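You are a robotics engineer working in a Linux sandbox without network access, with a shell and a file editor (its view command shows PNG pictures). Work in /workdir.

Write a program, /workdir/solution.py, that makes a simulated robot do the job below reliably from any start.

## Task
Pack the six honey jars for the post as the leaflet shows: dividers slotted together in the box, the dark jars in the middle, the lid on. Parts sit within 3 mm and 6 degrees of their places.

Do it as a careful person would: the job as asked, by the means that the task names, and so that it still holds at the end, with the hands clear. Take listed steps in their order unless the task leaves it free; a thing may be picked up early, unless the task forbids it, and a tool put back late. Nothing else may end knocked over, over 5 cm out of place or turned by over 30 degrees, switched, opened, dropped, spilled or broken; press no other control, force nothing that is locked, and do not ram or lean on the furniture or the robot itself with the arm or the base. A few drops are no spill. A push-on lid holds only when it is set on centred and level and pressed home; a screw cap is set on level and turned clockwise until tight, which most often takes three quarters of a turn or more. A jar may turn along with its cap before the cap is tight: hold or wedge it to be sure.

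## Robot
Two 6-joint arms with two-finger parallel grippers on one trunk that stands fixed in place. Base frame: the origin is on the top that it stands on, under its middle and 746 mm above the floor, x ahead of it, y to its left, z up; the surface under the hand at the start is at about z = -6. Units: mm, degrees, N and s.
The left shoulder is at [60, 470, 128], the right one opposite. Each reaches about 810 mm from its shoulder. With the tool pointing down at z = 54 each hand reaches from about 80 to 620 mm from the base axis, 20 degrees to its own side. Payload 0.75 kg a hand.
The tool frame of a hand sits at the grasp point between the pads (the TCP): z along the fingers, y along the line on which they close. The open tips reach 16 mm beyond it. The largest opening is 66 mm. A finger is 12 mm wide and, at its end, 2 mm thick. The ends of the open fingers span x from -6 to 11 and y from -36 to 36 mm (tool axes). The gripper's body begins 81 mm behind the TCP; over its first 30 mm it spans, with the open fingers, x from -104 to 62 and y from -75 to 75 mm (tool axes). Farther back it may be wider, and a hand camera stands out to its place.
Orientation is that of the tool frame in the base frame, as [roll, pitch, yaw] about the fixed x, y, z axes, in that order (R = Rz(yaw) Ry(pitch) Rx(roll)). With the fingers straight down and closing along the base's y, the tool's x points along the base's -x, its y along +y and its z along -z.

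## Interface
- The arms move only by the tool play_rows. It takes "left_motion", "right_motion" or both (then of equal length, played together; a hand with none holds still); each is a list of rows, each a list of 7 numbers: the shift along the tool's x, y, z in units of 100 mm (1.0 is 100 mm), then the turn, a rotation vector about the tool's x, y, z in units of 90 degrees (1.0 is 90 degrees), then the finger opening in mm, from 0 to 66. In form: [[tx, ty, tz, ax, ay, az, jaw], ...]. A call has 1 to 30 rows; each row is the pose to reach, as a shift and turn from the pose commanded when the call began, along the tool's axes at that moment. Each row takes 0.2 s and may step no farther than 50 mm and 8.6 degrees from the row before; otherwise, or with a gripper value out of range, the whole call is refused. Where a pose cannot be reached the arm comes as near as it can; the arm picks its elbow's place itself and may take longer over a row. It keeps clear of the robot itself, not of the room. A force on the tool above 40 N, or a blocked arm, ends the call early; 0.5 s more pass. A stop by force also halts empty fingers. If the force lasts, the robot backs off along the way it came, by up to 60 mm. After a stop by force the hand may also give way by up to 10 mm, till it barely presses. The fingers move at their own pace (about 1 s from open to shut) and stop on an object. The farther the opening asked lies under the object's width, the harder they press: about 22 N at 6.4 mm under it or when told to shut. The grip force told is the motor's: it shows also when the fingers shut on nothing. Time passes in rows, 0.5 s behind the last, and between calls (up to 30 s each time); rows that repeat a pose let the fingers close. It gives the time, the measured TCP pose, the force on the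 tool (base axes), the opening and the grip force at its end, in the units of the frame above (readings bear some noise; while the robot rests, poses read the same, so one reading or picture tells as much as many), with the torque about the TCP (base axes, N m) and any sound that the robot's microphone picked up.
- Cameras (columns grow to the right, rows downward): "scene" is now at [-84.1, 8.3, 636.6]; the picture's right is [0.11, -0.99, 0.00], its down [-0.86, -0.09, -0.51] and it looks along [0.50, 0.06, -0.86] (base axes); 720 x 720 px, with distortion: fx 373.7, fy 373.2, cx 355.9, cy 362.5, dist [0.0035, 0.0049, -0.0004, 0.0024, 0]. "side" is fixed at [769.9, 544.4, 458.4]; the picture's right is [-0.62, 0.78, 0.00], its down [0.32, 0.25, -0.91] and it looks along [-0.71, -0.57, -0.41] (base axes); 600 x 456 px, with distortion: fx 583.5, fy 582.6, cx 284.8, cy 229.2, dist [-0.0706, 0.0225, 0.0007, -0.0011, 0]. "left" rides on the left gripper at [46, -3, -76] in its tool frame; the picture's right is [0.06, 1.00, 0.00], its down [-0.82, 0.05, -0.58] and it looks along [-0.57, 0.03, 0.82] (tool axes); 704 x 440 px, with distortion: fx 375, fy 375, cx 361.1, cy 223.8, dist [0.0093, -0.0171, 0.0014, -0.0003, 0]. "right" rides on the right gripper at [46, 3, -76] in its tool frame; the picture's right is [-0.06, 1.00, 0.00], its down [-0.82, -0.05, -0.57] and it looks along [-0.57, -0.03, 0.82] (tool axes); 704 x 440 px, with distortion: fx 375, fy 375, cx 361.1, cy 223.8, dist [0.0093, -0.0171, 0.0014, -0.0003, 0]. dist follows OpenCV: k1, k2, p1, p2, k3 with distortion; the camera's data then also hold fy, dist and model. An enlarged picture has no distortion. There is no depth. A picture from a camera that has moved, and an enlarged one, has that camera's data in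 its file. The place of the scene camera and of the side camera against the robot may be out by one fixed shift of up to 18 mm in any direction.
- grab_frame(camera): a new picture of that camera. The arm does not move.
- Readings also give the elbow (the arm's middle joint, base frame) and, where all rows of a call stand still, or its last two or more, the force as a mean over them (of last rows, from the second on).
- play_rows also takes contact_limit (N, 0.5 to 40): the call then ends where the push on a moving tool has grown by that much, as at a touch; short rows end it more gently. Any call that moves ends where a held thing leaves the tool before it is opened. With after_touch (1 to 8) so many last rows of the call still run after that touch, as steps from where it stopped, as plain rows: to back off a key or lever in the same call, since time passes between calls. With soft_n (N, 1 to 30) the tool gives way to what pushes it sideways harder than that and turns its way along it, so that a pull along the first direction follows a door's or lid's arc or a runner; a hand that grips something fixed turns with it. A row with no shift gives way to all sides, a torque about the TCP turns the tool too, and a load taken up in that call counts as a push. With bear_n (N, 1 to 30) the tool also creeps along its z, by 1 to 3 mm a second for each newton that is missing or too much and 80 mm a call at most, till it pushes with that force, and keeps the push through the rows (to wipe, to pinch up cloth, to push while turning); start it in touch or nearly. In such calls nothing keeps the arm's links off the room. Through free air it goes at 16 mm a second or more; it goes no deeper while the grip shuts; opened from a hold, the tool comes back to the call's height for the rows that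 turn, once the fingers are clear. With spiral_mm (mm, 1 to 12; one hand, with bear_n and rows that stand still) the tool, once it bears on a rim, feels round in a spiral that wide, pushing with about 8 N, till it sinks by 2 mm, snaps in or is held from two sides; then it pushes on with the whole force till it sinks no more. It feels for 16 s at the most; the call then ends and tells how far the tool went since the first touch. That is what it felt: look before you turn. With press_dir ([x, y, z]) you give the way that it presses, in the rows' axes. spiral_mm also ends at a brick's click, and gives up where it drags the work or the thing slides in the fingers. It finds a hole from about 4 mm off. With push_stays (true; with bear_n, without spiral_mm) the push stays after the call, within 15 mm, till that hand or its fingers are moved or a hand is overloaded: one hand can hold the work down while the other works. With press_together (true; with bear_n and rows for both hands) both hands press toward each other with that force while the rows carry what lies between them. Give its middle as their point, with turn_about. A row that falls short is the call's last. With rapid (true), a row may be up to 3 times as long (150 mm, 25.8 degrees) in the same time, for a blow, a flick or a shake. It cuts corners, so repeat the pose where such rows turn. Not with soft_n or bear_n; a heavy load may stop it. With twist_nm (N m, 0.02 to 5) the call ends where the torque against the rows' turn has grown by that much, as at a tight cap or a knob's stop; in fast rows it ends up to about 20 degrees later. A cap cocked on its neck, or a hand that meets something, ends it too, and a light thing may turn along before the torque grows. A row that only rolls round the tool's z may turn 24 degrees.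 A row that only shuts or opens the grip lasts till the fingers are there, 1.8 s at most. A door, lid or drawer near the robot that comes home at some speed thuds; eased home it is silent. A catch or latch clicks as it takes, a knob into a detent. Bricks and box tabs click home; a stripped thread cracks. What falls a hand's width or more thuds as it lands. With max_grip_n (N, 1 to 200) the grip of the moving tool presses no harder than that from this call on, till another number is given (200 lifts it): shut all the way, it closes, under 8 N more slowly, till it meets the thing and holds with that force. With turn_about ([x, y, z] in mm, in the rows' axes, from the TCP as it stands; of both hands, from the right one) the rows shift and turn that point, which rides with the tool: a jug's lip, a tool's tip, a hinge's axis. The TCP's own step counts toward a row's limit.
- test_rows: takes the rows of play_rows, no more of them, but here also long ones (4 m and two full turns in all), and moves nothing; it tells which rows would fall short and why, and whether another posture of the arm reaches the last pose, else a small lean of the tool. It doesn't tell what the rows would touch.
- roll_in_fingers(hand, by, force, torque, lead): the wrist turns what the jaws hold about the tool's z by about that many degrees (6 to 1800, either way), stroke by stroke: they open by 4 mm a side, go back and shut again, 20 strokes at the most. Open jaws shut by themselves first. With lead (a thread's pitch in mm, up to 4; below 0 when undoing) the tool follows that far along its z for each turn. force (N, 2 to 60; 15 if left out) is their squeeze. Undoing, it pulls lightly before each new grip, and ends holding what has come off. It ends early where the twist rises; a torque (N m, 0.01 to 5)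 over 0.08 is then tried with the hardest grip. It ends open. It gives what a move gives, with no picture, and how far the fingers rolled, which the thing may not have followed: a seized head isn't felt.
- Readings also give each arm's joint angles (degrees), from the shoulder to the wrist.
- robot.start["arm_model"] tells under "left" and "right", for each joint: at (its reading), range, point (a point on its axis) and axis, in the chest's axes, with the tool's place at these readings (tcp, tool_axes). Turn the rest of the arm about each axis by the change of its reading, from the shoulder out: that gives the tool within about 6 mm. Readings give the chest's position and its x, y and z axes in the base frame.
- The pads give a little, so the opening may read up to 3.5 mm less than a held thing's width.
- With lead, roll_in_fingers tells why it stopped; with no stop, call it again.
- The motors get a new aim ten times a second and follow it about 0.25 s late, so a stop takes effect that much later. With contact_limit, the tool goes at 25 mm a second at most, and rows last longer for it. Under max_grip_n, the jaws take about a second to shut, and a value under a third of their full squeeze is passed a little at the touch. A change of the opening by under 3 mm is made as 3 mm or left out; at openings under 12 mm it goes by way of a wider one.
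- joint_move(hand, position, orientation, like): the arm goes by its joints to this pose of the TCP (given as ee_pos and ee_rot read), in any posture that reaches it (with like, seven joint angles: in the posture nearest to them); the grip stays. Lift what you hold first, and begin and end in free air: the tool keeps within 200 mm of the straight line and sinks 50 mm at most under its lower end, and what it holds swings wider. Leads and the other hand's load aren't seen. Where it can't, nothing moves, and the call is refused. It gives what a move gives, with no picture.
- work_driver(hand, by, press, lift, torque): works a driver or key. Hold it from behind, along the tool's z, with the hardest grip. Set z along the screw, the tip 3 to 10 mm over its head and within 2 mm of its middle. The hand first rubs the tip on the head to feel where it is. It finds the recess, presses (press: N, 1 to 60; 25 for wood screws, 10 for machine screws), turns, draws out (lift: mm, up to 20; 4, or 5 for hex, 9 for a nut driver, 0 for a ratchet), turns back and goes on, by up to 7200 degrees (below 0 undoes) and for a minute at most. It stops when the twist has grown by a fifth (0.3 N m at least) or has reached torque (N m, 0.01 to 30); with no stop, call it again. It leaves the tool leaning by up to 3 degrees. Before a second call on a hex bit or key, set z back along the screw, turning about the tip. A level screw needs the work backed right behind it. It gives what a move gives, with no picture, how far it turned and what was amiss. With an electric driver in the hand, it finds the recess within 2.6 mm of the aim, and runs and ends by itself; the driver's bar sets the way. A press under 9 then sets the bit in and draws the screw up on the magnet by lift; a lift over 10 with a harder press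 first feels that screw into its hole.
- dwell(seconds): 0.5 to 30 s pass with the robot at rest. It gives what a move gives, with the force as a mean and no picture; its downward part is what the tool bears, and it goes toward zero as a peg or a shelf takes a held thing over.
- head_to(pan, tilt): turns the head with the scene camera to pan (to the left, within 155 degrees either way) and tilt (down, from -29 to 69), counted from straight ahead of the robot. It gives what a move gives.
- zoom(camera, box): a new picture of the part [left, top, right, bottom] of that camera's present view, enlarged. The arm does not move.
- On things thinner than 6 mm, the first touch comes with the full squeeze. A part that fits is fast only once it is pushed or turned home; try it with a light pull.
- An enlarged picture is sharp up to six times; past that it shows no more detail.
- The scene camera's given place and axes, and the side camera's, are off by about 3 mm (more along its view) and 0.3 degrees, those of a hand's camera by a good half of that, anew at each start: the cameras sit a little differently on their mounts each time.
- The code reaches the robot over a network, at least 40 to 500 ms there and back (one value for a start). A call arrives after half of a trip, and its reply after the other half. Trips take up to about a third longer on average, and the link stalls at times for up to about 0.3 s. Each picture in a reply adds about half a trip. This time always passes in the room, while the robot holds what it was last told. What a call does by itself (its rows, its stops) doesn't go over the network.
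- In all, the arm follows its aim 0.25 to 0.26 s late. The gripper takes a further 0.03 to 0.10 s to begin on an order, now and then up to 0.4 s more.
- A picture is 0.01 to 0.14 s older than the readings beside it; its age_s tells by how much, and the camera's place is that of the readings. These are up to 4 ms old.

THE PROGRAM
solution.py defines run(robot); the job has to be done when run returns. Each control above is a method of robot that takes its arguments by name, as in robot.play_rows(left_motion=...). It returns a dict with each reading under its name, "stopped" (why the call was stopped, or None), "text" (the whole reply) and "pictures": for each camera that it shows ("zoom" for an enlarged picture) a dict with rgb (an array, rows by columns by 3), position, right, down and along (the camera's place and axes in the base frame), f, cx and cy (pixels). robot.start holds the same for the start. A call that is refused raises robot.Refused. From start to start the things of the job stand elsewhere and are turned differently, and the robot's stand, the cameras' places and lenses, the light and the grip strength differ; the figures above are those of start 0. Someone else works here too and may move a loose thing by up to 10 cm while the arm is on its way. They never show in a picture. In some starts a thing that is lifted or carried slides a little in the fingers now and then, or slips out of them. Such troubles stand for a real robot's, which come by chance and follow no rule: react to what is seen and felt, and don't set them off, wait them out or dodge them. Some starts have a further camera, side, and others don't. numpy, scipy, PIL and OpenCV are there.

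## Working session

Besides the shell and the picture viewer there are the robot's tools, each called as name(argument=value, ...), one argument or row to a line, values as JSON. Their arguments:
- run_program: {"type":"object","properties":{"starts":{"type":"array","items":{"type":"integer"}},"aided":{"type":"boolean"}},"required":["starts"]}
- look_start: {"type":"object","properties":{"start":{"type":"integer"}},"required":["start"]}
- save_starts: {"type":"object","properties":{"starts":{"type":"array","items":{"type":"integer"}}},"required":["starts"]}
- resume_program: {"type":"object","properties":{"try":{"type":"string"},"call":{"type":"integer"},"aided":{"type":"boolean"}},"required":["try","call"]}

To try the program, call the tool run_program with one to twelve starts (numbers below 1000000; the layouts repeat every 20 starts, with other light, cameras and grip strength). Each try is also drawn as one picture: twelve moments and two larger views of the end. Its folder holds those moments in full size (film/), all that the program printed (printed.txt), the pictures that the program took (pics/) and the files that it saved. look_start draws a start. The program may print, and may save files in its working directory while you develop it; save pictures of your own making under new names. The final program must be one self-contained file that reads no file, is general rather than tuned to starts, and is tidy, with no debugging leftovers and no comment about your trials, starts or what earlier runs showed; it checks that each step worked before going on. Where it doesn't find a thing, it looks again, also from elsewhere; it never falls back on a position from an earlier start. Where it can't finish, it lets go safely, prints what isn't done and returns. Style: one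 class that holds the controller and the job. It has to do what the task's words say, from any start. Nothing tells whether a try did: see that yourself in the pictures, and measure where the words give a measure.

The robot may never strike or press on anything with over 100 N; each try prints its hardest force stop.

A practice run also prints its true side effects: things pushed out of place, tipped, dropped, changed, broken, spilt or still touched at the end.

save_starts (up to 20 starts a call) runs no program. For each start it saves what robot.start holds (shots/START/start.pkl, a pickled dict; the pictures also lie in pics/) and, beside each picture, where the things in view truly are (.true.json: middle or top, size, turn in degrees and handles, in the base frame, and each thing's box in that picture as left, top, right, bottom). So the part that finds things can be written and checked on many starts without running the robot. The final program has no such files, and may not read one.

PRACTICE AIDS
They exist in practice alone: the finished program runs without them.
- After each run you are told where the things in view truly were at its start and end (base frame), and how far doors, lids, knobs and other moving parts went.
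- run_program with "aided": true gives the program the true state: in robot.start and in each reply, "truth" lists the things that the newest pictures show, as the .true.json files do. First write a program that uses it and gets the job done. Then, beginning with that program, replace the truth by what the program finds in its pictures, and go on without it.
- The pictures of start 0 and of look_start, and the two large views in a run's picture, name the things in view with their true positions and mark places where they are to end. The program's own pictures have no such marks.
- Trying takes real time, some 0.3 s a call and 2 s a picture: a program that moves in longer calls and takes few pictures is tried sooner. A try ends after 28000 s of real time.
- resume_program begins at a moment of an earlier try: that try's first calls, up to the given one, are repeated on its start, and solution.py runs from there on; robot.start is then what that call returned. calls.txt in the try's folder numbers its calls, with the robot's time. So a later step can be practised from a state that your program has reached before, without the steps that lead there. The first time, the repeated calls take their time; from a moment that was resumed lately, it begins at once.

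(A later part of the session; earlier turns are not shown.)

```bash
cd /workdir && cat src/00_head.py src/10_shapes.py src/20_class.py src/25_arm.py
```

```text
"""Packs six honey jars into a gift box: dividers, dark jars, light jars, lid.

The arms are too soft to be trusted blind, so every part, and each hand, is located by
fitting the edges of its known shape to camera pictures. All poses live in the frame of
the scene camera ("world"); a running estimate of each arm's error maps them to the
frame of the motor readings. Units: mm, degrees, N.
"""
import itertools
from types import SimpleNamespace

import cv2
import numpy as np
from scipy.linalg import block_diag
from scipy.ndimage import gaussian_filter1d
from scipy.spatial.transform import Rotation

X, Y, Z = np.eye(3)
HANDS = ("left", "right")
SIDE = {"left": 1, "right": -1}
OTHER = {"left": "right", "right": "left"}

# The parts. Each has its origin in the middle of its underside and its length along x.
BOX_L, BOX_W, BOX_H = 167.0, 115.0, 40.0
WALL, LINER, FLOOR, GROOVE, PITCH = 3.0, 4.0, 4.0, 4.2, 52.0
LONG_L, SHORT_L, CARD_T, CARD_H = 159.0, 107.0, 3.0, 36.0
LID_L, LID_W, LID_H, FIN_L, FIN_T, FIN_TOP = 177.0, 125.0, 49.0, 90.0, 6.0, 77.0
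JAR_R, JAR_H, CAP_R, CAP_H = 23.0, 66.0, 19.2, 13.0
BOARD_L, BOARD_W, BOARD_T, RACK_PITCH = 200.0, 290.0, 8.0, 50.0

# The work area: its least and greatest x and y, the cell size of its maps, and from where a hand
# looks over it (ahead, aside, turned inward).
GROUND, CELL = (-100, -520, 660, 520), 5
LOOKOUTS = ((280, 330, 20), (280, 130, 40), (220, 220, 130))

# How the inner side of an edge differs from the outer, as weights on the log of R, G, B.
WARMER = np.array([1.0, 0.0, -1.0]) / 0.3
GREENER = np.array([-1.0, 1.0, 0.0]) / 0.3
BRIGHTER = np.ones(3) / 3 / 0.18
DARKER = -BRIGHTER
UNLIKE = np.zeros(3)

# Colours of level faces against the grey top: mean and spread of log brightness, log R/B and log G/R.
COLOURS = {
    "card": ((-0.5, 0.82, -0.29), (0.6, 0.18, 0.08)),
    "wood": ((-0.3, 0.47, -0.18), (0.4, 0.11, 0.07)),
    "green": ((-0.9, -0.05, 0.37), (0.6, 0.2, 0.13)),
    "gold": ((0.0, 1.15, -0.2), (0.3, 0.28, 0.07)),
    "black": ((-0.85, -0.05, 0.0), (0.38, 0.16, 0.08)),
    "label": ((0.47, 0.1, -0.03), (0.3, 0.15, 0.08)),
    "amber": ((-0.05, 1.05, -0.35), (0.3, 0.35, 0.09)),
    "brown": ((-0.65, 0.32, -0.22), (0.35, 0.35, 0.16)),
    "grey": ((-0.15, 0.0, 0.0), (0.4, 0.12, 0.07)),
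}
SHADE = np.array([-0.8, 0.25, -0.09])  # what an upright face adds to these

# The hand, in tool axes. A finger's y counts from its pad.
PAD = np.array([1.5, 0.0, 8.0])
FINGER_WEDGE = np.array([[7, 0, 17], [7, 2, 16], [-2, 0, 17], [16, 25, -32], [16, 6, -32], [-27, 7, -52],
                         [-2, 20, -55]], float)
FINGER_KNUCKLE = np.array([[23, 8, -43], [23, 27, -42], [20, 34, -44], [14, 36, -47], [1, 39, -57],
                           [3, 7, -57]], float)
FINGER_OUTLINE = (((7.3, 3.0, 17.8), (14.7, 18.6, -18.5), X),
                  ((-2.1, 0.1, 16.7), (-23.2, 5.9, -41.9), -Y),
                  ((5.7, 0.1, 16.8), (-2.6, 0.1, 16.7), -Y))
HAND_BLOCKS = (((-32, -78, -112), (32, 78, -68)), ((-45, -40, -215), (35, 40, -100)),
               ((-112, -25, -160), (-30, 25, -85)), ((30, -14, -112), (64, 14, -76)))
JOINTS = [0, 1, 3, 4, 5, 6]
SHOULDER, ELBOW, WRIST_BEND, WRIST_ROLL = 1, 2, 4, 5
STRETCHED = 22.0  # the elbow and the wrist stay bent by more than this
OPEN, LET_GO = 66.0, 9.0  # the widest opening, and by how much the fingers open to let go
ROW_UNITS = np.array([100, 100, 100, 90, 90, 90])
SCATTER = np.array([0.35, 0.35, 0.35, 0.12, 0.12, 0.12])  # of the pose that the motors aim at
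REMAINDER = np.array([0.8, 0.8, 0.8, 0.25, 0.25, 0.25])  # pose error that the arm model leaves


# ---------------------------------------------------------------- geometry

def turn(vector):
    """Rotation matrix of a rotation vector in degrees."""
    return cv2.Rodrigues(np.radians(np.array(vector, float)))[0]


def turn_vector(matrix):
    return Rotation.from_matrix(matrix).as_rotvec(degrees=True)


def frame(position=(0, 0, 0), rotation=None):
    pose = np.eye(4)
    pose[:3, 3] = position
    if rotation is not None:
        pose[:3, :3] = rotation
    return pose


def upright(position, yaw=0.0):
    return frame(position, turn(Z * yaw))


def fingers_down(position, heading=0.0):
    """Tool pose with the fingers down and the hand camera looking along `heading`."""
    return frame(position, turn(Z * heading) @ np.diag([-1.0, 1.0, -1.0]))


def inverse(pose):
    return frame(-pose[:3, :3].T @ pose[:3, 3], pose[:3, :3].T)


def apply(pose, points):
    return np.asarray(points, float) @ pose[:3, :3].T + pose[:3, 3]


def raised(pose, height):
    return frame(Z * height) @ pose


def backed(tool, distance):
    return tool @ frame(-Z * distance)


def stepped(pose, step):
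    """`pose` after a shift and turn (six numbers) along its own axes."""
    return pose @ frame(step[:3], turn(step[3:]))


def step_between(start, end):
    change = inverse(start) @ end
    return np.r_[change[:3, 3], turn_vector(change[:3, :3])]


def gap_between(start, end):
    """Shift and turn from one pose to another, along the axes they are given in."""
    return np.r_[end[:3, 3] - start[:3, 3], turn_vector(end[:3, :3] @ start[:3, :3].T)]


def about(point, spread):
    """Uncertainty of a pose, as a matrix, whose turns go round `point` and not its origin."""
    matrix = np.eye(6)
    matrix[:3, 3:] = np.radians(np.cross(point, np.eye(3))).T
    return matrix * np.maximum(spread, 1e-4)


def yaw_of(pose):
    return np.degrees(np.arctan2(pose[1, 0], pose[0, 0]))


def tilt_of(pose):
    return np.degrees(np.arccos(np.clip(pose[2, 2], -1, 1)))


def wrapped(angle, period=360.0):
    return (angle + period / 2) % period - period / 2


def unit(vectors):
    return vectors / np.maximum(np.linalg.norm(vectors, axis=-1, keepdims=True), 1e-9)


def dot(a, b):
    return np.sum(a * b, axis=-1)


def resemblance(traits, colour):
    """How well (0 to 1) the traits of a level face agree with a colour."""
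    mean, spread = COLOURS[colour]
    return 1 / (1 + (np.sum(((traits - mean) / spread) ** 2, -1) / 3.5) ** 3)


def overall(qualities):
    """Share of matched edge samples among the things that were found at all."""
    found = [(share, count) for share, count in qualities if count]
    return sum(count for _, count in found) / max(1, sum(count / share for share, count in found))


def opened(mask, size):
    return cv2.morphologyEx(np.uint8(mask), cv2.MORPH_OPEN, np.ones((size, size)))


def depth_in(mask):
    """For each cell, how many cells it lies from the nearest one outside `mask`."""
    return np.minimum(cv2.distanceTransform(np.uint8(mask), cv2.DIST_L2, 3), max(mask.shape))


def corners(low, high):
    return np.array([[x, y, z] for x in (low[0], high[0]) for y in (low[1], high[1])
                     for z in (low[2], high[2])], float)


def wires(vertices, count):
    """Points along the lines between all pairs of `vertices`."""
    a, b = np.triu_indices(len(vertices), 1)
    return np.linspace(vertices[a], vertices[b], count).reshape(-1, 3)


def distance_to_block(points, low, high):
    """Distance of the nearest point from an axis-aligned block; below zero inside it."""
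    beyond = np.maximum(low - points, points - high)
    return np.min(np.linalg.norm(np.maximum(beyond, 0), axis=1) + np.minimum(beyond.max(1), 0))


def hits_block(origin, ends, low, high):
    """Which of the segments from `origin` to `ends` pass through an axis-aligned block."""
    way = ends - origin
    way = np.where(np.abs(way) < 1e-9, 1e-9, way)
    a, b = (low - origin) / way, (high - origin) / way
    enter, leave = np.minimum(a, b).max(1), np.maximum(a, b).min(1)
    return (enter < leave) & (enter < 1) & (leave > 0)


# ---------------------------------------------------------------- shapes

def edge(start, end, face, other, crease, outline, radius=0.0, spacing=7.0):
    """Samples along the straight edge between two faces, given by their normals.

    `crease` is the contrast of `face` against `other`, and `outline` the contrast of the
    part against its background; None leaves that case out. A row holds the point, half
    the sample's length, both normals, both contrasts and the radius of the rounding.
    """
    start, end = np.array(start, float), np.array(end, float)
    count = max(1, round(np.linalg.norm(end - start) / spacing))
    half = (end - start) / count / 2
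    contrasts = [np.full(3, np.nan) if c is None else c for c in (crease, outline)]
    return [np.concatenate([start + (2 * i + 1) * half, half, face, other, *contrasts, [radius]])
            for i in range(count)]


def compass(count):
    angles = np.arange(count) * 2 * np.pi / count
    return np.c_[np.cos(angles), np.sin(angles), np.zeros(count)]


def ring(height, radius, slopes, crease, outline, rounding=0.0):
    """Samples round a circular edge; `slopes` are the elevations of its faces' normals."""
    rows = []
    for out in compass(40):
        point, half = out * radius + Z * height, np.cross(Z, out) * 1.2
        face, other = (out * np.cos(s) + Z * np.sin(s) for s in np.radians(slopes))
        rows += edge(point - half, point + half, face, other, crease, outline, rounding)
    return rows


def block_edges(length, width, height, outline, radius=0.0, spacing=7.0):
    rows = []
    for along, out, a, b in ((X, Y, length / 2, width / 2), (Y, X, width / 2, length / 2)):
        for s in (1, -1):
            p, q = s * b * out - (a - 3) * along, s * b * out + (a - 3) * along
            rows += edge(p + Z * height, q + Z * height, Z, s * out, BRIGHTER, outline, radius, spacing)
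            rows += edge(p, q, -Z, s * out, None, outline, radius, spacing)
    for sx in (1, -1):
        for sy in (1, -1):
            corner = np.array([sx * length / 2, sy * width / 2, 0])
            rows += edge(corner + Z * 3, corner + Z * (height - 3), sx * X, sy * Y, None, outline, radius, spacing)
    return rows


def block(length, width, bottom, top, x=0.0, y=0.0):
    return (np.array([x - length / 2, y - width / 2, bottom]),
            np.array([x + length / 2, y + width / 2, top]))


def border(length, width, height):
    """Points round a level rectangle."""
    steps = np.linspace(-0.5, 0.5, 6)[:-1]
    half = [[t * length, -width / 2] for t in steps] + [[length / 2, t * width] for t in steps]
    return np.array([[s * x, s * y, height] for x, y in half for s in (1, -1)])


def patch(points, colour, normals=Z, present=True):
    """Surface points that show a colour (or, with `present` false, must not show it)."""
    return SimpleNamespace(points=points, normals=np.broadcast_to(normals, points.shape), colour=colour,
                           present=present)


def shape(rows, height=0.0, blocks=(), patches=(), flanks=()):
    """A part's looks: `blocks` fill it, to hide what is behind; `flanks` are cylinder sides."""
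    edges, middle = np.array(rows), Z * height / 2
    return SimpleNamespace(edges=edges, middle=middle, radius=np.linalg.norm(edges[:, :3] - middle, axis=1).max(),
                           blocks=blocks, patches=patches, flanks=flanks)


def box_shape():
    rows = block_edges(BOX_L, BOX_W, BOX_H, WARMER, 0.6)
    blocks = [block(BOX_L, BOX_W, 0, FLOOR)]
    thick = WALL + LINER
    for s in (1, -1):
        blocks.append(block(BOX_L, thick, 0, BOX_H, y=s * (BOX_W - thick) / 2))
        blocks.append(block(thick, BOX_W, 0, BOX_H, x=s * (BOX_L - thick) / 2))
        for along, out, reach, depth, grooves in (
                (X, s * Y, BOX_L / 2 - thick, BOX_W / 2 - thick, (-PITCH / 2, PITCH / 2)),
                (Y, s * X, BOX_W / 2 - thick, BOX_L / 2 - thick, (0.0,))):
            top = out * depth + Z * BOX_H
            stops = (-reach, *grooves, reach)
            for a, b in zip(stops, stops[1:]):
                rows += edge(top + along * (a + 5), top + along * (b - 5), Z, -out, BRIGHTER, BRIGHTER, 1.2, 10)
            for groove in grooves:
                for side in (1, -1):
                    lip = top + along * (groove + side * GROOVE / 2)
                    rows += edge(lip + out, lip + out * 3, Z, -side * along, BRIGHTER, BRIGHTER, 1.2, 1)
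                    rows += edge(lip - Z * 4, lip - Z * 32, -out, -side * along, BRIGHTER, BRIGHTER, 1.2)
    patches = [patch(border(BOX_L - 8, BOX_W - 8, BOX_H), "card"),
               patch(border(BOX_L + 28, BOX_W + 28, BOX_H / 2), "card", present=False)]
    return shape(rows, BOX_H, blocks, patches)


def card_shape(length, slots, slots_up):
    """A divider: plates with cut corners, joined over half their height between them."""
    def across(x, z, face, other, crease, outline):
        return edge([x, -1, z], [x, 1, z], face, other, crease, outline, spacing=0.7)

    rows = []
    stops = [-length / 2, *(slot + s * GROOVE / 2 for slot in slots for s in (-1, 1)), length / 2]
    for a, b in zip(stops[::2], stops[1::2]):
        for s in (1, -1):
            y = s * CARD_T / 2
            rows += edge([a + 3, y, CARD_H], [b - 3, y, CARD_H], Z, s * Y, BRIGHTER, UNLIKE, spacing=5)
            rows += edge([a + 3, y, 0], [b - 3, y, 0], -Z, s * Y, None, UNLIKE)
        for x, s in ((a, -1), (b, 1)):
            chamfer, end = unit(Z + s * X), abs(x) == length / 2
            low, high = (0, CARD_H) if end else (CARD_H / 2, CARD_H) if slots_up else (0, CARD_H / 2)
            for y in (CARD_T / 2, -CARD_T / 2):
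                rows += edge([x, y, low + 3], [x, y, high - 3], s * X, np.sign(y) * Y, None, UNLIKE, spacing=6)
            if end or slots_up:
                rows += across(x - 2 * s, CARD_H, Z, chamfer, None, UNLIKE)
                rows += across(x, CARD_H - 2, chamfer, s * X, BRIGHTER, UNLIKE)
            else:
                rows += across(x - 2 * s, CARD_H, Z, chamfer, BRIGHTER, BRIGHTER)
                rows += across(x, CARD_H, Z, -s * X, BRIGHTER, BRIGHTER)
    return shape(rows, CARD_H, [block(length, CARD_T, 0, CARD_H)])


def lid_shape():
    rows = block_edges(LID_L, LID_W, LID_H, GREENER, 0.6)
    for s in (1, -1):
        y = s * FIN_T / 2
        rows += edge([-30, y, FIN_TOP], [30, y, FIN_TOP], Z, s * Y, BRIGHTER, None)
    patches = [patch(border(LID_L - 10, LID_W - 10, LID_H), "green"),
               patch(border(LID_L + 40, LID_W + 40, LID_H / 2), "green", present=False)]
    return shape(rows, FIN_TOP, [block(LID_L, LID_W, 0, LID_H), block(FIN_L, FIN_T, LID_H, FIN_TOP)], patches)


def jar_shape(cap, honey, against_label):
    rows = ring(JAR_H, CAP_R, (90, 0), None, UNLIKE, 1.2) + ring(JAR_H - CAP_H, CAP_R, (-90, 0), None, UNLIKE)
    rows += ring(34, JAR_R, (2, -2), against_label, None) + ring(14, JAR_R, (-2, 2), against_label, None)
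    flanks = [(CAP_R, z) for z in (56, 59, 62)] + [(JAR_R, z) for z in range(10, 40, 5)]
    blocks = [block(a * r, b * r, 0, top) for r, top in ((JAR_R, 44), (CAP_R, JAR_H))
              for a, b in ((1.84, 0.76), (1.41, 1.41), (0.76, 1.84))]
    out = compass(12)
    patches = [patch(np.vstack([out * 14 + Z * JAR_H, out * CAP_R + Z * 60]), cap, np.vstack([[Z] * 12, out])),
               patch(out * JAR_R + Z * 24, "label", out),
< truncated lines 349-442 >
..., -30)), gaps=(20, 9), widths=(33, 49),
                               clearance=80, tolerance=(0.6, 0.6, 2.0, 0.8, 0.8, 4.0), play=(0.7, 0.7, 0.2, 0.1, 0.1, 0),
                               seated=6)
HANDLING = {
    "long": SimpleNamespace(grips=grips(CARD_T, CARD_H - 9, LEANS), **CARD_HANDLING),
    "short": SimpleNamespace(grips=grips(CARD_T, CARD_H - 9, LEANS, (-18, 18, -26, 26)), **CARD_HANDLING),
    "dark": JAR_HANDLING,
    "light": JAR_HANDLING,
    "lid": SimpleNamespace(grips=grips(FIN_T, FIN_TOP - 12, LEANS), gaps=(18,), widths=(1.5, 9), clearance=60,
                           tolerance=(0.6, 0.6, 2.0, 0.6, 0.6, 0.4), play=(1, 1, 0.5, 0.2, 0.2, 1), seated=2.5),
}
SIDE_GRIPS = (grips(2 * CAP_R, JAR_H - 6, (65, 55, 45, 90, -45, -55, -70))
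              + grips(2 * JAR_R, 30, (90, 55, 115, -65, -90, -115), cost=10))  # for a jar that has fallen over


def kind_of(name):
    return name.split()[0]


def symmetries(name):
    return spun(frame(), 15 if kind_of(name) in JARS else 180)


class HoneyPacker:
    """The controller and the job. A step that goes wrong raises RuntimeError and is tried anew."""

    def __init__(self, robot):
        self.robot = robot
        self.reading = robot.start
        self.random = np.random.default_rng(0)
        self.pose, self.shape, self.holder, self.covariance = {}, {}, {}, {}
        self.white = {}
        self.overview, self.closer = None, []
        self.level, self.space, self.clutter = 0.0, None, None
        self.setbacks, self.done = 0, False
        self.arm = {hand: self.new_arm(hand) for hand in HANDS}
        self.take_reading(robot.start)

    # ------------------------------------------------------------ arm model

    def new_arm(self, hand):
        """An arm's state. Its error has four parts of six numbers: joint offsets, sag per
        lever, the shift and turn of the world against the base, and a local remainder."""
        model = self.robot.start["arm_model"][hand]
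        chest = np.array(self.robot.start["chest position"])
        spread = np.r_[1, 1, 1, 3, 3, 3, 0, 0.6, 0.5, 1, 0.7, 0, 11, 11, 7, 0.3, 0.3, 0.3, REMAINDER]
        return SimpleNamespace(
            zero=np.array(model["at"])[JOINTS], limits=np.array(model["range"])[JOINTS],
            points=np.array(model["point"])[JOINTS] + chest, axes=unit(np.array(model["axis"])[JOINTS]),
            tool=frame(model["tcp"] + chest, Rotation.from_matrix(np.transpose(model["tool_axes"])).as_matrix()),
            error=np.zeros(24), covariance=np.diag(spread ** 2.0), calibrated=False, mount=None,
            aim=self.read_pose(hand), aim_known=False, jaw=OPEN, joints=None, lag=np.zeros(6))

    def read_pose(self, hand):
        rotation = Rotation.from_euler("xyz", self.reading[f"{hand}_ee_rot"], degrees=True)
        return frame(self.reading[f"{hand}_ee_pos"], rotation.as_matrix())

    def width(self, hand):
        return self.reading[f"{hand}_gripper_width"]

    def forward(self, hand, joints):
        """Tool pose, its Jacobian (per degree) and the joints' places for a perfect arm."""
        arm, pose = self.arm[hand], np.eye(4)
        axes, points = np.zeros((2, 6, 3))
        for i, (axis, point, angle) in enumerate(zip(arm.axes, arm.points, joints - arm.zero)):
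            axes[i], points[i] = pose[:3, :3] @ axis, apply(pose, point)
            rotation = turn(axis * angle)
            pose = pose @ frame(point - rotation @ point, rotation)
        pose = pose @ arm.tool
        return pose, np.vstack([np.radians(np.cross(axes, pose[:3, 3] - points)).T, axes.T]), points

    def true_pose(self, hand, joints):
        """World pose of the tool at these joint readings, and its Jacobian."""
        offset, sag, shift, remainder = self.arm[hand].error.reshape(4, 6)
        lever = self.forward(hand, joints)[1][2] / 10
        pose, jacobian, _ = self.forward(hand, joints + offset + sag * lever)
        pose = frame(shift[:3], turn(shift[3:])) @ pose
        return frame(pose[:3, 3] + remainder[:3], turn(remainder[3:]) @ pose[:3, :3]), jacobian

    def solve(self, hand, target, joints, model):
        """Joint angles near `joints` at which `model` gives the pose `target`, or None."""
        joints = np.array(joints, float)
        for _ in range(25):
            pose, jacobian = model(hand, joints)[:2]
            gap = gap_between(pose, target)
            if np.abs(gap).max() < 0.005:
                return joints
            step = np.linalg.solve(jacobian.T @ jacobian + 1e-4 * np.eye(6), jacobian.T @ gap)
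            joints += step * min(1, 25 / np.abs(step).max())
            joints[ELBOW] = max(joints[ELBOW], 3)
        return None

    def joints_for(self, hand, target):
        """Joint readings that bring the tool to a world pose, or None if it is out of reach."""
        arm = self.arm[hand]
        out = target[:3, 3] - 200 * target[:3, 2] - arm.points[0]
        if np.linalg.norm(out) > 630:
            return None
        azimuth = np.degrees(np.arctan2(out[1], out[0]))
        roll = wrapped(np.degrees(np.arctan2(-target[0, 1], target[1, 1])) - azimuth)
        joints = self.solve(hand, target, [-SIDE[hand] * azimuth, 5, 95, 0, 75, SIDE[hand] * roll], self.true_pose)
        if joints is None:
            return None
        joints[WRIST_ROLL] = wrapped(joints[WRIST_ROLL])
        inside = np.all((joints > arm.limits[:, 0] + 4) & (joints < arm.limits[:, 1] - 4))
        return joints if inside and min(joints[ELBOW], joints[WRIST_BEND]) > STRETCHED else None

    def take_reading(self, reply):
        self.reading = reply
        for hand, arm in self.arm.items():
            joints = np.array(reply[f"{hand}_joint angles"])[JOINTS]
            pose, jacobian, _ = self.forward(hand, joints)
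            gap = gap_between(pose, self.read_pose(hand))
            arm.joints = joints + np.linalg.solve(jacobian.T @ jacobian + np.eye(6), jacobian.T @ gap)
            if hand in self.pose:
                travel = gap_between(self.pose[hand], self.true_pose(hand, arm.joints)[0])
                fade = np.r_[np.ones(18), np.full(6, np.exp(-np.linalg.norm(travel * [1, 1, 1, 3, 3, 3]) / 200))]
                arm.error = arm.error * fade
                arm.covariance = arm.covariance * np.outer(fade, fade)
                arm.covariance[18:, 18:] += np.diag((1 - fade[18:] ** 2) * REMAINDER ** 2)
            self.pose[hand] = self.true_pose(hand, arm.joints)[0]

    def error_effect(self, hand):
        """How the tool's pose, along its own axes, depends on the arm's error."""
        pose, jacobian = self.true_pose(hand, self.arm[hand].joints)
        shift = np.eye(6)
        shift[:3, 3:] = np.radians(np.cross(np.eye(3), pose[:3, 3])).T
        effect = np.hstack([jacobian, jacobian * jacobian[2] / 10, shift, np.eye(6)])
        return np.kron(np.eye(2), pose[:3, :3].T) @ effect

    def hand_doubt(self, hand):
        effect = self.error_effect(hand)
        return np.sqrt(np.diag(effect @ self.arm[hand].covariance @ effect.T) + REMAINDER ** 2)

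    def learn_error(self, hand, doubt):
        """Kalman update of the arm's error from the hand pose just fitted with prior `doubt`."""
        arm, effect = self.arm[hand], self.error_effect(hand)
        surprise = step_between(self.true_pose(hand, arm.joints)[0], self.pose[hand])
        sharpness = np.linalg.inv(self.covariance[hand])
        information = sharpness - np.diag(doubt ** -2.0)
        soften = np.linalg.inv(np.eye(6) + information * (REMAINDER / 8) ** 2)
        information, evidence = soften @ information, soften @ sharpness @ surprise
        shared = arm.covariance @ effect.T
        gain = shared @ np.linalg.inv(np.eye(6) + information @ effect @ shared)
        arm.error = arm.error + gain @ evidence
        covariance = arm.covariance - gain @ information @ shared.T
        arm.covariance = (covariance + covariance.T) / 2
        self.pose[hand] = self.true_pose(hand, arm.joints)[0]

    # ------------------------------------------------------------ motion

    def play(self, hand, aims, jaw=None):
        """Sends aims (poses in the frame of the readings) as rows."""
        arm = self.arm[hand]
        arm.jaw = arm.jaw if jaw is None else float(np.clip(jaw, 0, OPEN))
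        path = [arm.aim]
        for aim in aims:
            start, step = path[-1], step_between(path[-1], aim)
            count = int(max(np.linalg.norm(step[:3]) / 48, np.linalg.norm(step[3:]) / 8)) + 1
            path += [stepped(start, step * (i + 1) / count) for i in range(count)]
        for first in range(1, len(path), 18):
            part = path[first:first + 18]
            rows = [[*(step_between(arm.aim, aim) / ROW_UNITS).tolist(), arm.jaw] for aim in part]
            self.take_reading(self.robot.play_rows(**{f"{hand}_motion": rows}))
            arm.aim = part[-1]
            if self.reading["stopped"]:
                arm.aim, arm.aim_known = self.read_pose(hand), False
                raise RuntimeError(f"the {hand} hand was stopped: {self.reading['stopped']}")

    def lead(self, hand, joints, way):
        """How far the joints' aims must lie off to bear the arm's weight and to move it `way`.

        A joint whose `way` is zero is aimed at the middle of its friction, so that it stays put.
        """
        points = self.forward(hand, joints)[2]
        reach = np.linalg.norm((points[WRIST_BEND] - points[SHOULDER])[:2])
        sag = np.array([0, 0.2 - reach / 300, -0.3, 0, -0.05, 0])
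        friction = np.array([0.13, 0.3 + reach / 600, 0.38, 0.17, 0.24, 0.15])
        return sag + self.arm[hand].lag + way * friction

    def drive(self, hand, path, jaw=None, free_air=True):
        """Takes the joints along `path`. In free air, what they fall short is noted for the next move."""
        arm = self.arm[hand]
        before, way, aims = arm.joints, np.zeros(6), []
        for joints in path:
            moving = np.abs(joints - before) > 0.02
            way, before = np.where(moving, np.sign(joints - before), way), np.where(moving, joints, before)
            aims.append(self.forward(hand, joints + self.lead(hand, joints, way))[0])
        self.play(hand, aims, jaw)
        self.log("joints", way, path[-1] - arm.joints, arm.lag, arm.joints[ELBOW])  # DEV
        if free_air:
            short = np.clip(path[-1] - arm.joints, -0.4, 0.4) * (way != 0)
            arm.lag = np.clip(0.95 * arm.lag + 0.25 * short, -0.5, 0.5)

    def move(self, hand, *targets, jaw=None, pace=35.0, free_air=True):
        """Takes the tool in straight lines through world poses, at `pace` mm a row."""
        path, start = [self.arm[hand].joints], self.pose[hand]
        for target in targets:
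            goal = self.joints_for(hand, target)
            if goal is None:
                raise RuntimeError(f"the {hand} hand cannot reach {np.round(target[:3, 3])}")
            first, shift = path[-1], target[:3, 3] - start[:3, 3]
            count = int(max(np.linalg.norm(shift), 4 * np.abs(goal - first).max()) / pace) + 1
            shares = np.arange(1, count + 1) / count
            if target is targets[-1]:
                shares = np.r_[shares[:-1], 1 - 0.4 / count, 1 - 0.1 / count, 1, 1]
            for t in shares:
                rotation = self.true_pose(hand, first + t * (goal - first))[0][:3, :3]
                path.append(self.solve(hand, frame(start[:3, 3] + t * shift, rotation), path[-1], self.true_pose))
                if path[-1] is None:
                    raise RuntimeError(f"the {hand} hand finds no way to {np.round(target[:3, 3])}")
            start = target
        self.drive(hand, path[1:], jaw, free_air)

    def joint_effect(self, hand, name):
        """Shift and turn of the tool or of a held thing, in world axes, per degree of each joint."""
        jacobian = self.true_pose(hand, self.arm[hand].joints)[1]
        lever = self.world(name)[:3, 3] - self.pose[hand][:3, 3]
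        jacobian[:3] += np.radians(np.cross(jacobian[3:].T, lever)).T
        return jacobian

    def settle(self, hand, name, target, tolerance, hover=0.0, rounds=15):
        """Creeps till the tool, or the held thing `name`, is within `tolerance` of a pose.

        With `hover` it ends that much higher, where a `dip` will take it through the pose.
        """
        arm, tolerance = self.arm[hand], np.array(tolerance, float)
        local = np.kron(np.eye(2), target[:3, :3].T) / tolerance[:, None]
        for done in range(rounds + 1):
            jacobian = self.joint_effect(hand, name)
            swing = jacobian[:, SHOULDER] / jacobian[2, SHOULDER]
            weigh = local @ (np.eye(6) - (hover > 0) * np.outer(swing - np.eye(6)[2], np.eye(6)[2]))
            miss, effect = weigh @ (gap_between(self.world(name), target) + hover * swing), weigh @ jacobian
            self.log("settle", miss * tolerance)  # DEV
            if np.abs(miss).max() < 1 + 0.04 * done:
                return True
            # Each joint that moves adds its own scatter, so only those that pay are used.
            scatter = np.linalg.inv(self.joint_effect(hand, hand)) * SCATTER
            options = []
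            for choice in range(1, 64):
                part = effect * ((choice >> np.arange(6)) & 1)
                step = np.linalg.solve(part.T @ part + 0.05 * np.eye(6), part.T @ miss)
                cost = np.sum((miss - part @ step) ** 2) + 0.5 * np.sum(part ** 2 @ scatter ** 2)
                options.append((cost + 0.05 * step @ step, choice, step))
            if done < rounds:
                self.drive(hand, [arm.joints + min(options)[2]] * 2)
        return False

    def dip(self, hand, name, depth):
        """Goes down by the shoulder alone, which keeps the alignment of all other joints."""
        step = -depth / self.joint_effect(hand, name)[2, SHOULDER]
        self.drive(hand, [self.arm[hand].joints + np.eye(6)[SHOULDER] * step * t for t in (0.5, 1, 1)], free_air=False)

    def fix_aim(self, hand):
        """Rows count from the last aim; a move by the joints, in free air, makes sure of it."""
        arm = self.arm[hand]
        if not arm.aim_known:
            angles = Rotation.from_matrix(arm.aim[:3, :3]).as_euler("xyz", degrees=True)
            self.take_reading(self.robot.joint_move(hand=hand, position=arm.aim[:3, 3].tolist(),
                                                    orientation=angles.tolist(),
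                                                    like=list(self.reading[f"{hand}_joint angles"])))
            arm.aim_known, arm.lag = True, np.zeros(6)

    def set_jaw(self, hand, opening, rows=5):
        self.play(hand, [self.arm[hand].aim] * rows, opening)

    def park(self, hand):
        """Takes a hand up and aside, out of the scene camera's view of the work."""
        home = fingers_down([250, SIDE[hand] * 400, 210], -SIDE[hand] * 50)
        if np.linalg.norm(home[:3, 3] - self.pose[hand][:3, 3]) > 50:
            self.move(hand, home, pace=45)
        self.fix_aim(hand)
```

```bash
cd /workdir && sed -n 135,256p src/10_shapes.py; cat src/30_fit.py
```

```text
    flanks = [(CAP_R, z) for z in (56, 59, 62)] + [(JAR_R, z) for z in range(10, 40, 5)]
    blocks = [block(a * r, b * r, 0, top) for r, top in ((JAR_R, 44), (CAP_R, JAR_H))
              for a, b in ((1.84, 0.76), (1.41, 1.41), (0.76, 1.84))]
    out = compass(12)
    patches = [patch(np.vstack([out * 14 + Z * JAR_H, out * CAP_R + Z * 60]), cap, np.vstack([[Z] * 12, out])),
               patch(out * JAR_R + Z * 24, "label", out),
               patch(np.vstack([out * JAR_R + Z * 42, out * JAR_R + Z * 7]), honey, np.vstack([out, out]))]
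    return shape(rows, JAR_H, blocks, patches, flanks)


def board_shape():
    patches = [patch(border(BOARD_L - 12, BOARD_W - 12, BOARD_T), "wood"),
               patch(border(BOARD_L - 12, BOARD_W - 12, BOARD_T), "grey", present=False),
               patch(border(BOARD_L + 14, BOARD_W + 14, BOARD_T), "wood", present=False)]
    return shape(block_edges(BOARD_L, BOARD_W, BOARD_T, WARMER, 1.0, 14), patches=patches)


def fingers_shape(opening, eye):
    """The outline of both fingers as the hand's own camera, at `eye`, sees it."""
    rows = []
    for mirror in (np.array([1, 1, 1]), np.array([1, -1, 1])):
        for start, end, out in FINGER_OUTLINE:
            start, end = (start + Y * opening / 2) * mirror, (end + Y * opening / 2) * mirror
            across = unit(np.cross(eye - start, end - start))
            towards = unit(np.cross(end - start, across))
            across = across * np.sign(across @ (out * mirror))
            rows += edge(start, end, unit(across + towards), unit(across - towards), None, DARKER / 2, spacing=3)
    return shape(rows)


SHAPES = {
    "box": box_shape(),
    "board": board_shape(),
    "long": card_shape(LONG_L, (-PITCH / 2, PITCH / 2), slots_up=True),
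    "short": card_shape(SHORT_L, (0.0,), slots_up=False),
    "dark": jar_shape("black", "brown", DARKER),
    "light": jar_shape("gold", "amber", WARMER),
    "lid": lid_shape(),
}
CARDS, JARS = ("long", "short"), ("light", "dark")
TITLES = {"box": "box", "long": "long divider", "short": "short divider", "dark": "dark jar", "light": "light jar",
          "lid": "lid"}


def spun(pose, step, span=360):
    return [upright(0 * X, yaw) @ pose for yaw in range(0, span, step)]


def rest(poses, doubt, least, steady=True):
    """A way in which a part may rest on the top: in which `poses` to look for it, how far off
    such a guess may be, and which share of its edges must show. Unless `steady`, it may also
    lean on or lie on top of other things."""
    return SimpleNamespace(poses=np.array(poses), doubt=np.array(doubt, float), least=least, steady=steady)


def jar_tipped(angle, height):
    return frame(Z * height, turn(-Y * angle)) @ frame(-Z * JAR_H / 2)


ON_BOARD, ON_SIDE = frame(Z * BOARD_T), jar_tipped(90, JAR_R)
JAR_RESTS = (rest([ON_BOARD], [4, 4, 4, 0.2, 0.2, 0], 0.72),
             rest([jar_tipped(0, 37), *spun(jar_tipped(25, 42), 60), *spun(jar_tipped(55, 40), 40),
                   *spun(jar_tipped(90, 27), 24)], [4, 4, 4, 15, 15, 0], 0.72, steady=False))
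RESTS = {
    "box": (rest(spun(frame(), 10, 180), [7, 7, 9, 0.3, 0.3, 5], 0.5),),
    "board": (rest(spun(frame(), 6, 180), [8, 8, 1, 0.2, 0.2, 4], 0.45),),
    "dark": JAR_RESTS,
    "light": JAR_RESTS,
    "lid": (rest(spun(ON_BOARD, 10, 180), [7, 7, 7, 1, 1, 5], 0.8),
            rest(spun(ON_BOARD, 10, 180), [7, 7, 7, 12, 10, 8], 0.65, steady=False)),
}

# Where each part belongs, in the box's frame and in the leaflet's order.
PLACES = {
    "long divider": upright([0, 0, FLOOR]),
    "short divider 1": upright([-PITCH / 2, 0, FLOOR], 90),
    "short divider 2": upright([PITCH / 2, 0, FLOOR], 90),
    "dark jar 1": upright([0, PITCH / 2, FLOOR]),
    "dark jar 2": upright([0, -PITCH / 2, FLOOR]),
    "light jar 1": upright([PITCH, PITCH / 2, FLOOR]),
    "light jar 2": upright([PITCH, -PITCH / 2, FLOOR]),
    "light jar 3": upright([-PITCH, PITCH / 2, FLOOR]),
    "light jar 4": upright([-PITCH, -PITCH / 2, FLOOR]),
    "lid on top": upright([0, 0, FLOOR + JAR_H + WALL - LID_H]),
}


def grips(size, height, leans, offsets=(0,), cost=0):
    """Ways to hold a part where it is `size` wide: tool poses in its frame."""
    return [SimpleNamespace(pose=fingers_down([x, 0, height]) @ frame(rotation=turn(Y * lean)) @ frame(-PAD),
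                            size=size, cost=cost + abs(x) / 4 + (x > 0)) for lean in leans for x in offsets]


# How each kind is handled: its grips, how much wider the fingers may approach, the openings that show
# it is held, the height over its seat at which it is clear of all that is in the box by then, how well
# it has to be lined up to go in, its play there, and how far off its height may seem once it is seated.
LEANS = (0, -10, 10, -20, 20, -30, 30)
CARD_HANDLING = dict(gaps=(11,), widths=(0.6, 6), clearance=52, tolerance=(0.7, 0.25, 2.0, 0.8, 0.6, 0.2),
                     play=(0.5, 0.5, 0.1, 0.5, 0.05, 0.3), seated=2.5)
JAR_HANDLING = SimpleNamespace(grips=grips(2 * CAP_R, JAR_H - 6, (0, -10, -20, -30)), gaps=(20, 9), widths=(33, 49),
                               clearance=80, tolerance=(0.6, 0.6, 2.0, 0.8, 0.8, 4.0), play=(0.7, 0.7, 0.2, 0.1, 0.1, 0),
                               seated=6)
HANDLING = {
    "long": SimpleNamespace(grips=grips(CARD_T, CARD_H - 9, LEANS), **CARD_HANDLING),
    "short": SimpleNamespace(grips=grips(CARD_T, CARD_H - 9, LEANS, (-18, 18, -26, 26)), **CARD_HANDLING),
    "dark": JAR_HANDLING,
    "light": JAR_HANDLING,
    "lid": SimpleNamespace(grips=grips(FIN_T, FIN_TOP - 12, LEANS), gaps=(18,), widths=(1.5, 9), clearance=60,
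                           tolerance=(0.6, 0.6, 2.0, 0.6, 0.6, 0.4), play=(1, 1, 0.5, 0.2, 0.2, 1), seated=2.5),
}
SIDE_GRIPS = (grips(2 * CAP_R, JAR_H - 6, (65, 55, 45, 90, -45, -55, -70))
              + grips(2 * JAR_R, 30, (90, 55, 115, -65, -90, -115), cost=10))  # for a jar that has fallen over


def kind_of(name):
    return name.split()[0]


def symmetries(name):
    return spun(frame(), 15 if kind_of(name) in JARS else 180)


    # ------------------------------------------------------------ fitting shapes to pictures

    def world(self, name):
        """World pose of a thing; one in a hand or in the box is stored relative to that."""
        holder = self.holder.get(name)
        return self.pose[holder] @ self.pose[name] if holder else self.pose[name]

    def remember(self, name, pose, holder=None, model=None):
        self.pose[name] = inverse(self.pose[holder]) @ pose if holder else pose
        self.shape[name], self.holder[name] = model or SHAPES[kind_of(name)], holder

    def forget(self, *names):
        for name in names:
            for table in (self.pose, self.shape, self.holder):
                table.pop(name, None)

    def held_by(self, holder):
        return [name for name in self.holder if self.holder[name] == holder]

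    def camera_pose(self, view):
        return self.pose[view.hand] @ view.mount if view.hand else view.mount

    def project(self, view, points):
        local = apply(inverse(self.camera_pose(view)), points)
        depth = np.maximum(local[..., 2], 1.0)
        x, y = local[..., 0] / depth, local[..., 1] / depth
        k1, k2, p1, p2, k3 = view.dist
        r2 = np.minimum(x * x + y * y, 2.5)
        radial = 1 + r2 * (k1 + r2 * (k2 + r2 * k3))
        cross = np.clip(x * y, -2, 2)
        bent = np.stack([x * radial + 2 * p1 * cross + p2 * (r2 + 2 * np.minimum(x * x, 2.5)),
                         y * radial + 2 * p2 * cross + p1 * (r2 + 2 * np.minimum(y * y, 2.5))], -1)
        return bent * view.focal + view.centre

    def facing_edges(self, name, eye):
        """Edge samples of a thing that face `eye`: point, half length, inward way, contrast."""
        pose, model = self.world(name), self.shape[name]
        eye = apply(inverse(pose), eye)
        point, half, face, other, crease, outline = (model.edges[:, i:i + 3] for i in range(0, 18, 3))
        radius = model.edges[:, 18:]
        sight = unit(eye - point)
        first, second = dot(face, sight) > 0.03, dot(other, sight) > 0.03
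        both = (first & second)[:, None]
        across = unit(np.cross(sight, half))
        across *= np.sign(dot(across, face + other))[:, None]
        point = point + radius * (np.where(both, unit(face + other), across) - face - other)
        overlap = dot(face, other)[:, None]
        inward = np.where(both, unit(overlap * face - other), -across)
        lit = np.sign((face - other) @ pose[2, :3] + 0.2)[:, None]
        contrast = np.where(both, crease * lit, outline)
        keep = (first | second) & ~np.isnan(contrast[:, 0])
        rows = [np.hstack([point, half, inward, contrast])[keep]]
        away = np.hypot(eye[0], eye[1])
        for size, height in model.flanks:
            if away > 1.5 * size:
                for side in (1, -1):
                    angle = np.arctan2(eye[1], eye[0]) + side * np.arccos(size / away)
                    out = np.array([np.cos(angle), np.sin(angle), 0])
                    rows.append(np.r_[out * size + Z * height, Z * 1.5, -out, UNLIKE][None])
        rows, rotation = np.vstack(rows), pose[:3, :3].T
        return apply(pose, rows[:, :3]), rows[:, 3:6] @ rotation, rows[:, 6:9] @ rotation, rows[:, 9:]

    def in_sight(self, view, points):
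        """Which points lie in the picture and are not hidden by a known thing or a hand."""
        eye = self.camera_pose(view)[:3, 3]
        pixels = np.round(self.project(view, points)).astype(int)
        size = np.array(view.clear.shape[::-1])
        inside = np.clip(pixels, 0, size - 1)
        seen = np.all((pixels > 3) & (pixels < size - 4), 1) & view.clear[inside[:, 1], inside[:, 0]]
        for name, model in self.shape.items():
            back = inverse(self.world(name))
            origin, ends = apply(back, eye), apply(back, points)
            for low, high in model.blocks:
                seen &= ~hits_block(origin, ends, low + 0.8, high - 0.8)
        return seen

    def measure(self, view, name, free, spread):
        """Looks across each visible edge sample for colour steps of the right kind.

        Returns, per sample, the offsets (pixels) and weights of the best steps, and how
        the sample moves with the free poses, whose uncertainty `spread` sets the search.
        """
        samples = self.facing_edges(name, self.camera_pose(view)[:3, 3])
        seen = self.in_sight(view, samples[0])
        if not seen.any():
            return None
        point, half, inward, contrast = (a[seen] for a in samples)
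        pixel = self.project(view, point)
        along = self.project(view, point + half) - pixel
        normal = unit(along[:, ::-1] * [1, -1])
        slope = np.stack([dot(self.project(view, point + 0.1 * a) - pixel, normal) / 0.1 for a in (X, Y, Z)], 1)
        outward = np.where(dot(slope, inward) > 0, -1.0, 1.0)[:, None]
        normal, slope = normal * outward, slope * outward

        columns = []
        for moved in free:
            sign = (moved in (name, self.holder.get(name))) - (moved == view.hand)
            pose = self.world(moved)
            local, lever = slope @ pose[:3, :3], apply(inverse(pose), point)
            columns.append(sign * np.hstack([local, np.radians(np.cross(lever, local))]))
        jacobian = np.hstack(columns)
        doubt = np.linalg.norm(jacobian @ spread, axis=1)
        limit = np.minimum(2.5 * doubt + 4, 90)

        offsets = np.arange(-int(limit.max()) - 4, int(limit.max()) + 5)
        grid = (pixel[:, None, None] + offsets[None, :, None, None] * normal[:, None, None]
                + np.linspace(-0.9, 0.9, 9)[None, None, :, None] * along[:, None, None]).astype(np.float32)
        strip = cv2.remap(view.image, grid.reshape(len(pixel), -1, 2), None, cv2.INTER_LINEAR,
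                          borderMode=cv2.BORDER_REPLICATE).reshape(len(pixel), len(offsets), 9, 3).mean(2)
        clear = cv2.remap(view.clear.astype(np.uint8), grid[:, :, 4].copy(), None, cv2.INTER_NEAREST)
        gradient = gaussian_filter1d(strip, 1.0, axis=1, order=1)
        grey = gradient.mean(2, keepdims=True)
        strength = np.sqrt(grey[..., 0] ** 2 + 2 * dot(gradient - grey, gradient - grey))
        before, after = np.roll(strength, 1, 1), np.roll(strength, -1, 1)
        logs = np.log(gaussian_filter1d(strip, 0.8, axis=1) + 0.04)
        step = np.roll(logs, 2, 1) - np.roll(logs, -2, 1)
        grey = step.mean(2, keepdims=True)
        any_step = np.sqrt(grey[..., 0] ** 2 + 2 * dot(step - grey, step - grey)) / 0.18
        weight = np.where(contrast.any(1)[:, None], dot(step, contrast[:, None]), any_step)
        weight = np.tanh(np.maximum(1.5 * weight - 0.3, 0))
        weight *= (strength > before) & (strength >= after) & (np.abs(offsets) <= limit[:, None]) & (clear > 0)
        place = offsets + 0.5 * (after - before) / np.maximum(2 * strength - before - after, 1e-6)
        best = np.argsort(-weight, axis=1)[:, :6]
        weight = np.take_along_axis(weight, best, 1)
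        place = np.where(weight > 0, np.take_along_axis(place, best, 1), 0)
        return SimpleNamespace(name=name, view=view, pixel=pixel, normal=normal, jacobian=jacobian,
                               doubt=doubt, place=place, weight=weight)

    def fit(self, sightings, free, tries=24):
        """Adjusts poses until the things' edges lie on those in the pictures.

        `sightings` lists (view, names); `free` maps a name to the uncertainty of its pose
        (three shifts and three turns along its own axes, or a matrix). Returns for each (camera,
        name) the share of the visible edge samples that found their edge, and their number.
        """
        prior = block_diag(*(spread if np.ndim(spread) == 2 else about(0 * X, spread) for spread in free.values()))
        first = {name: self.pose[name].copy() for name in free}
        quality = {(view.hand or "scene", name): (0.0, 0) for view, names in sightings for name in names}
        for scale, count in ((1.0, tries), (0.2, max(1, tries // 4)), (0.03, 1)):
            found = [self.measure(view, name, free, prior * scale) for view, names in sightings for name in names]
            found = [f for f in found if f]
            if not found:
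                return quality
            jacobian, doubt, place, weight = (np.concatenate([getattr(f, key) for f in found])
                                              for key in ("jacobian", "doubt", "place", "weight"))
            jacobian = jacobian @ prior
            so_far = np.linalg.solve(prior, np.concatenate([step_between(first[name], self.pose[name]) for name in free]))
            steps = self.random.normal(size=(count, len(prior))) * scale
            steps[0] = 0
            for blur in (0.3, 0.3, 0.2, 0.15, 0.1, 0.07, 0.04, 0.02, 0.01, 0, 0, 0):
                variance = (0.7 ** 2 + (blur * doubt) ** 2)[:, None]
                miss = place - (steps @ jacobian.T)[..., None]
                match = weight * np.exp(-miss ** 2 / variance / 2)
                total = match.sum(2)
                share = 0.3 * match / (total[..., None] + 0.15) / variance
                normal = (jacobian.T * share.sum(2)[:, None]) @ jacobian + np.eye(len(prior))
                pull = dot(share, miss) @ jacobian - (so_far + steps)
                steps = steps + np.linalg.solve(normal, pull[..., None])[..., 0]
            best = np.argmax(0.3 * np.log(total + 0.15).sum(1) - dot(so_far + steps, so_far + steps) / 2)
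            for name, step in zip(free, (prior @ steps[best]).reshape(-1, 6)):
                self.pose[name] = stepped(self.pose[name], step)
        covariance = prior @ np.linalg.inv(normal[best]) @ prior.T
        self.covariance = {name: covariance[6 * i:6 * i + 6, 6 * i:6 * i + 6] for i, name in enumerate(free)}
        hits = np.any((weight > 0.25) & (np.abs(miss[best]) < 1.3), 1)
        for f, hit in zip(found, np.split(hits, np.cumsum([len(f.pixel) for f in found])[:-1])):
            quality[f.view.hand or "scene", f.name] = (hit.mean(), int(hit.sum()))
        return quality
```

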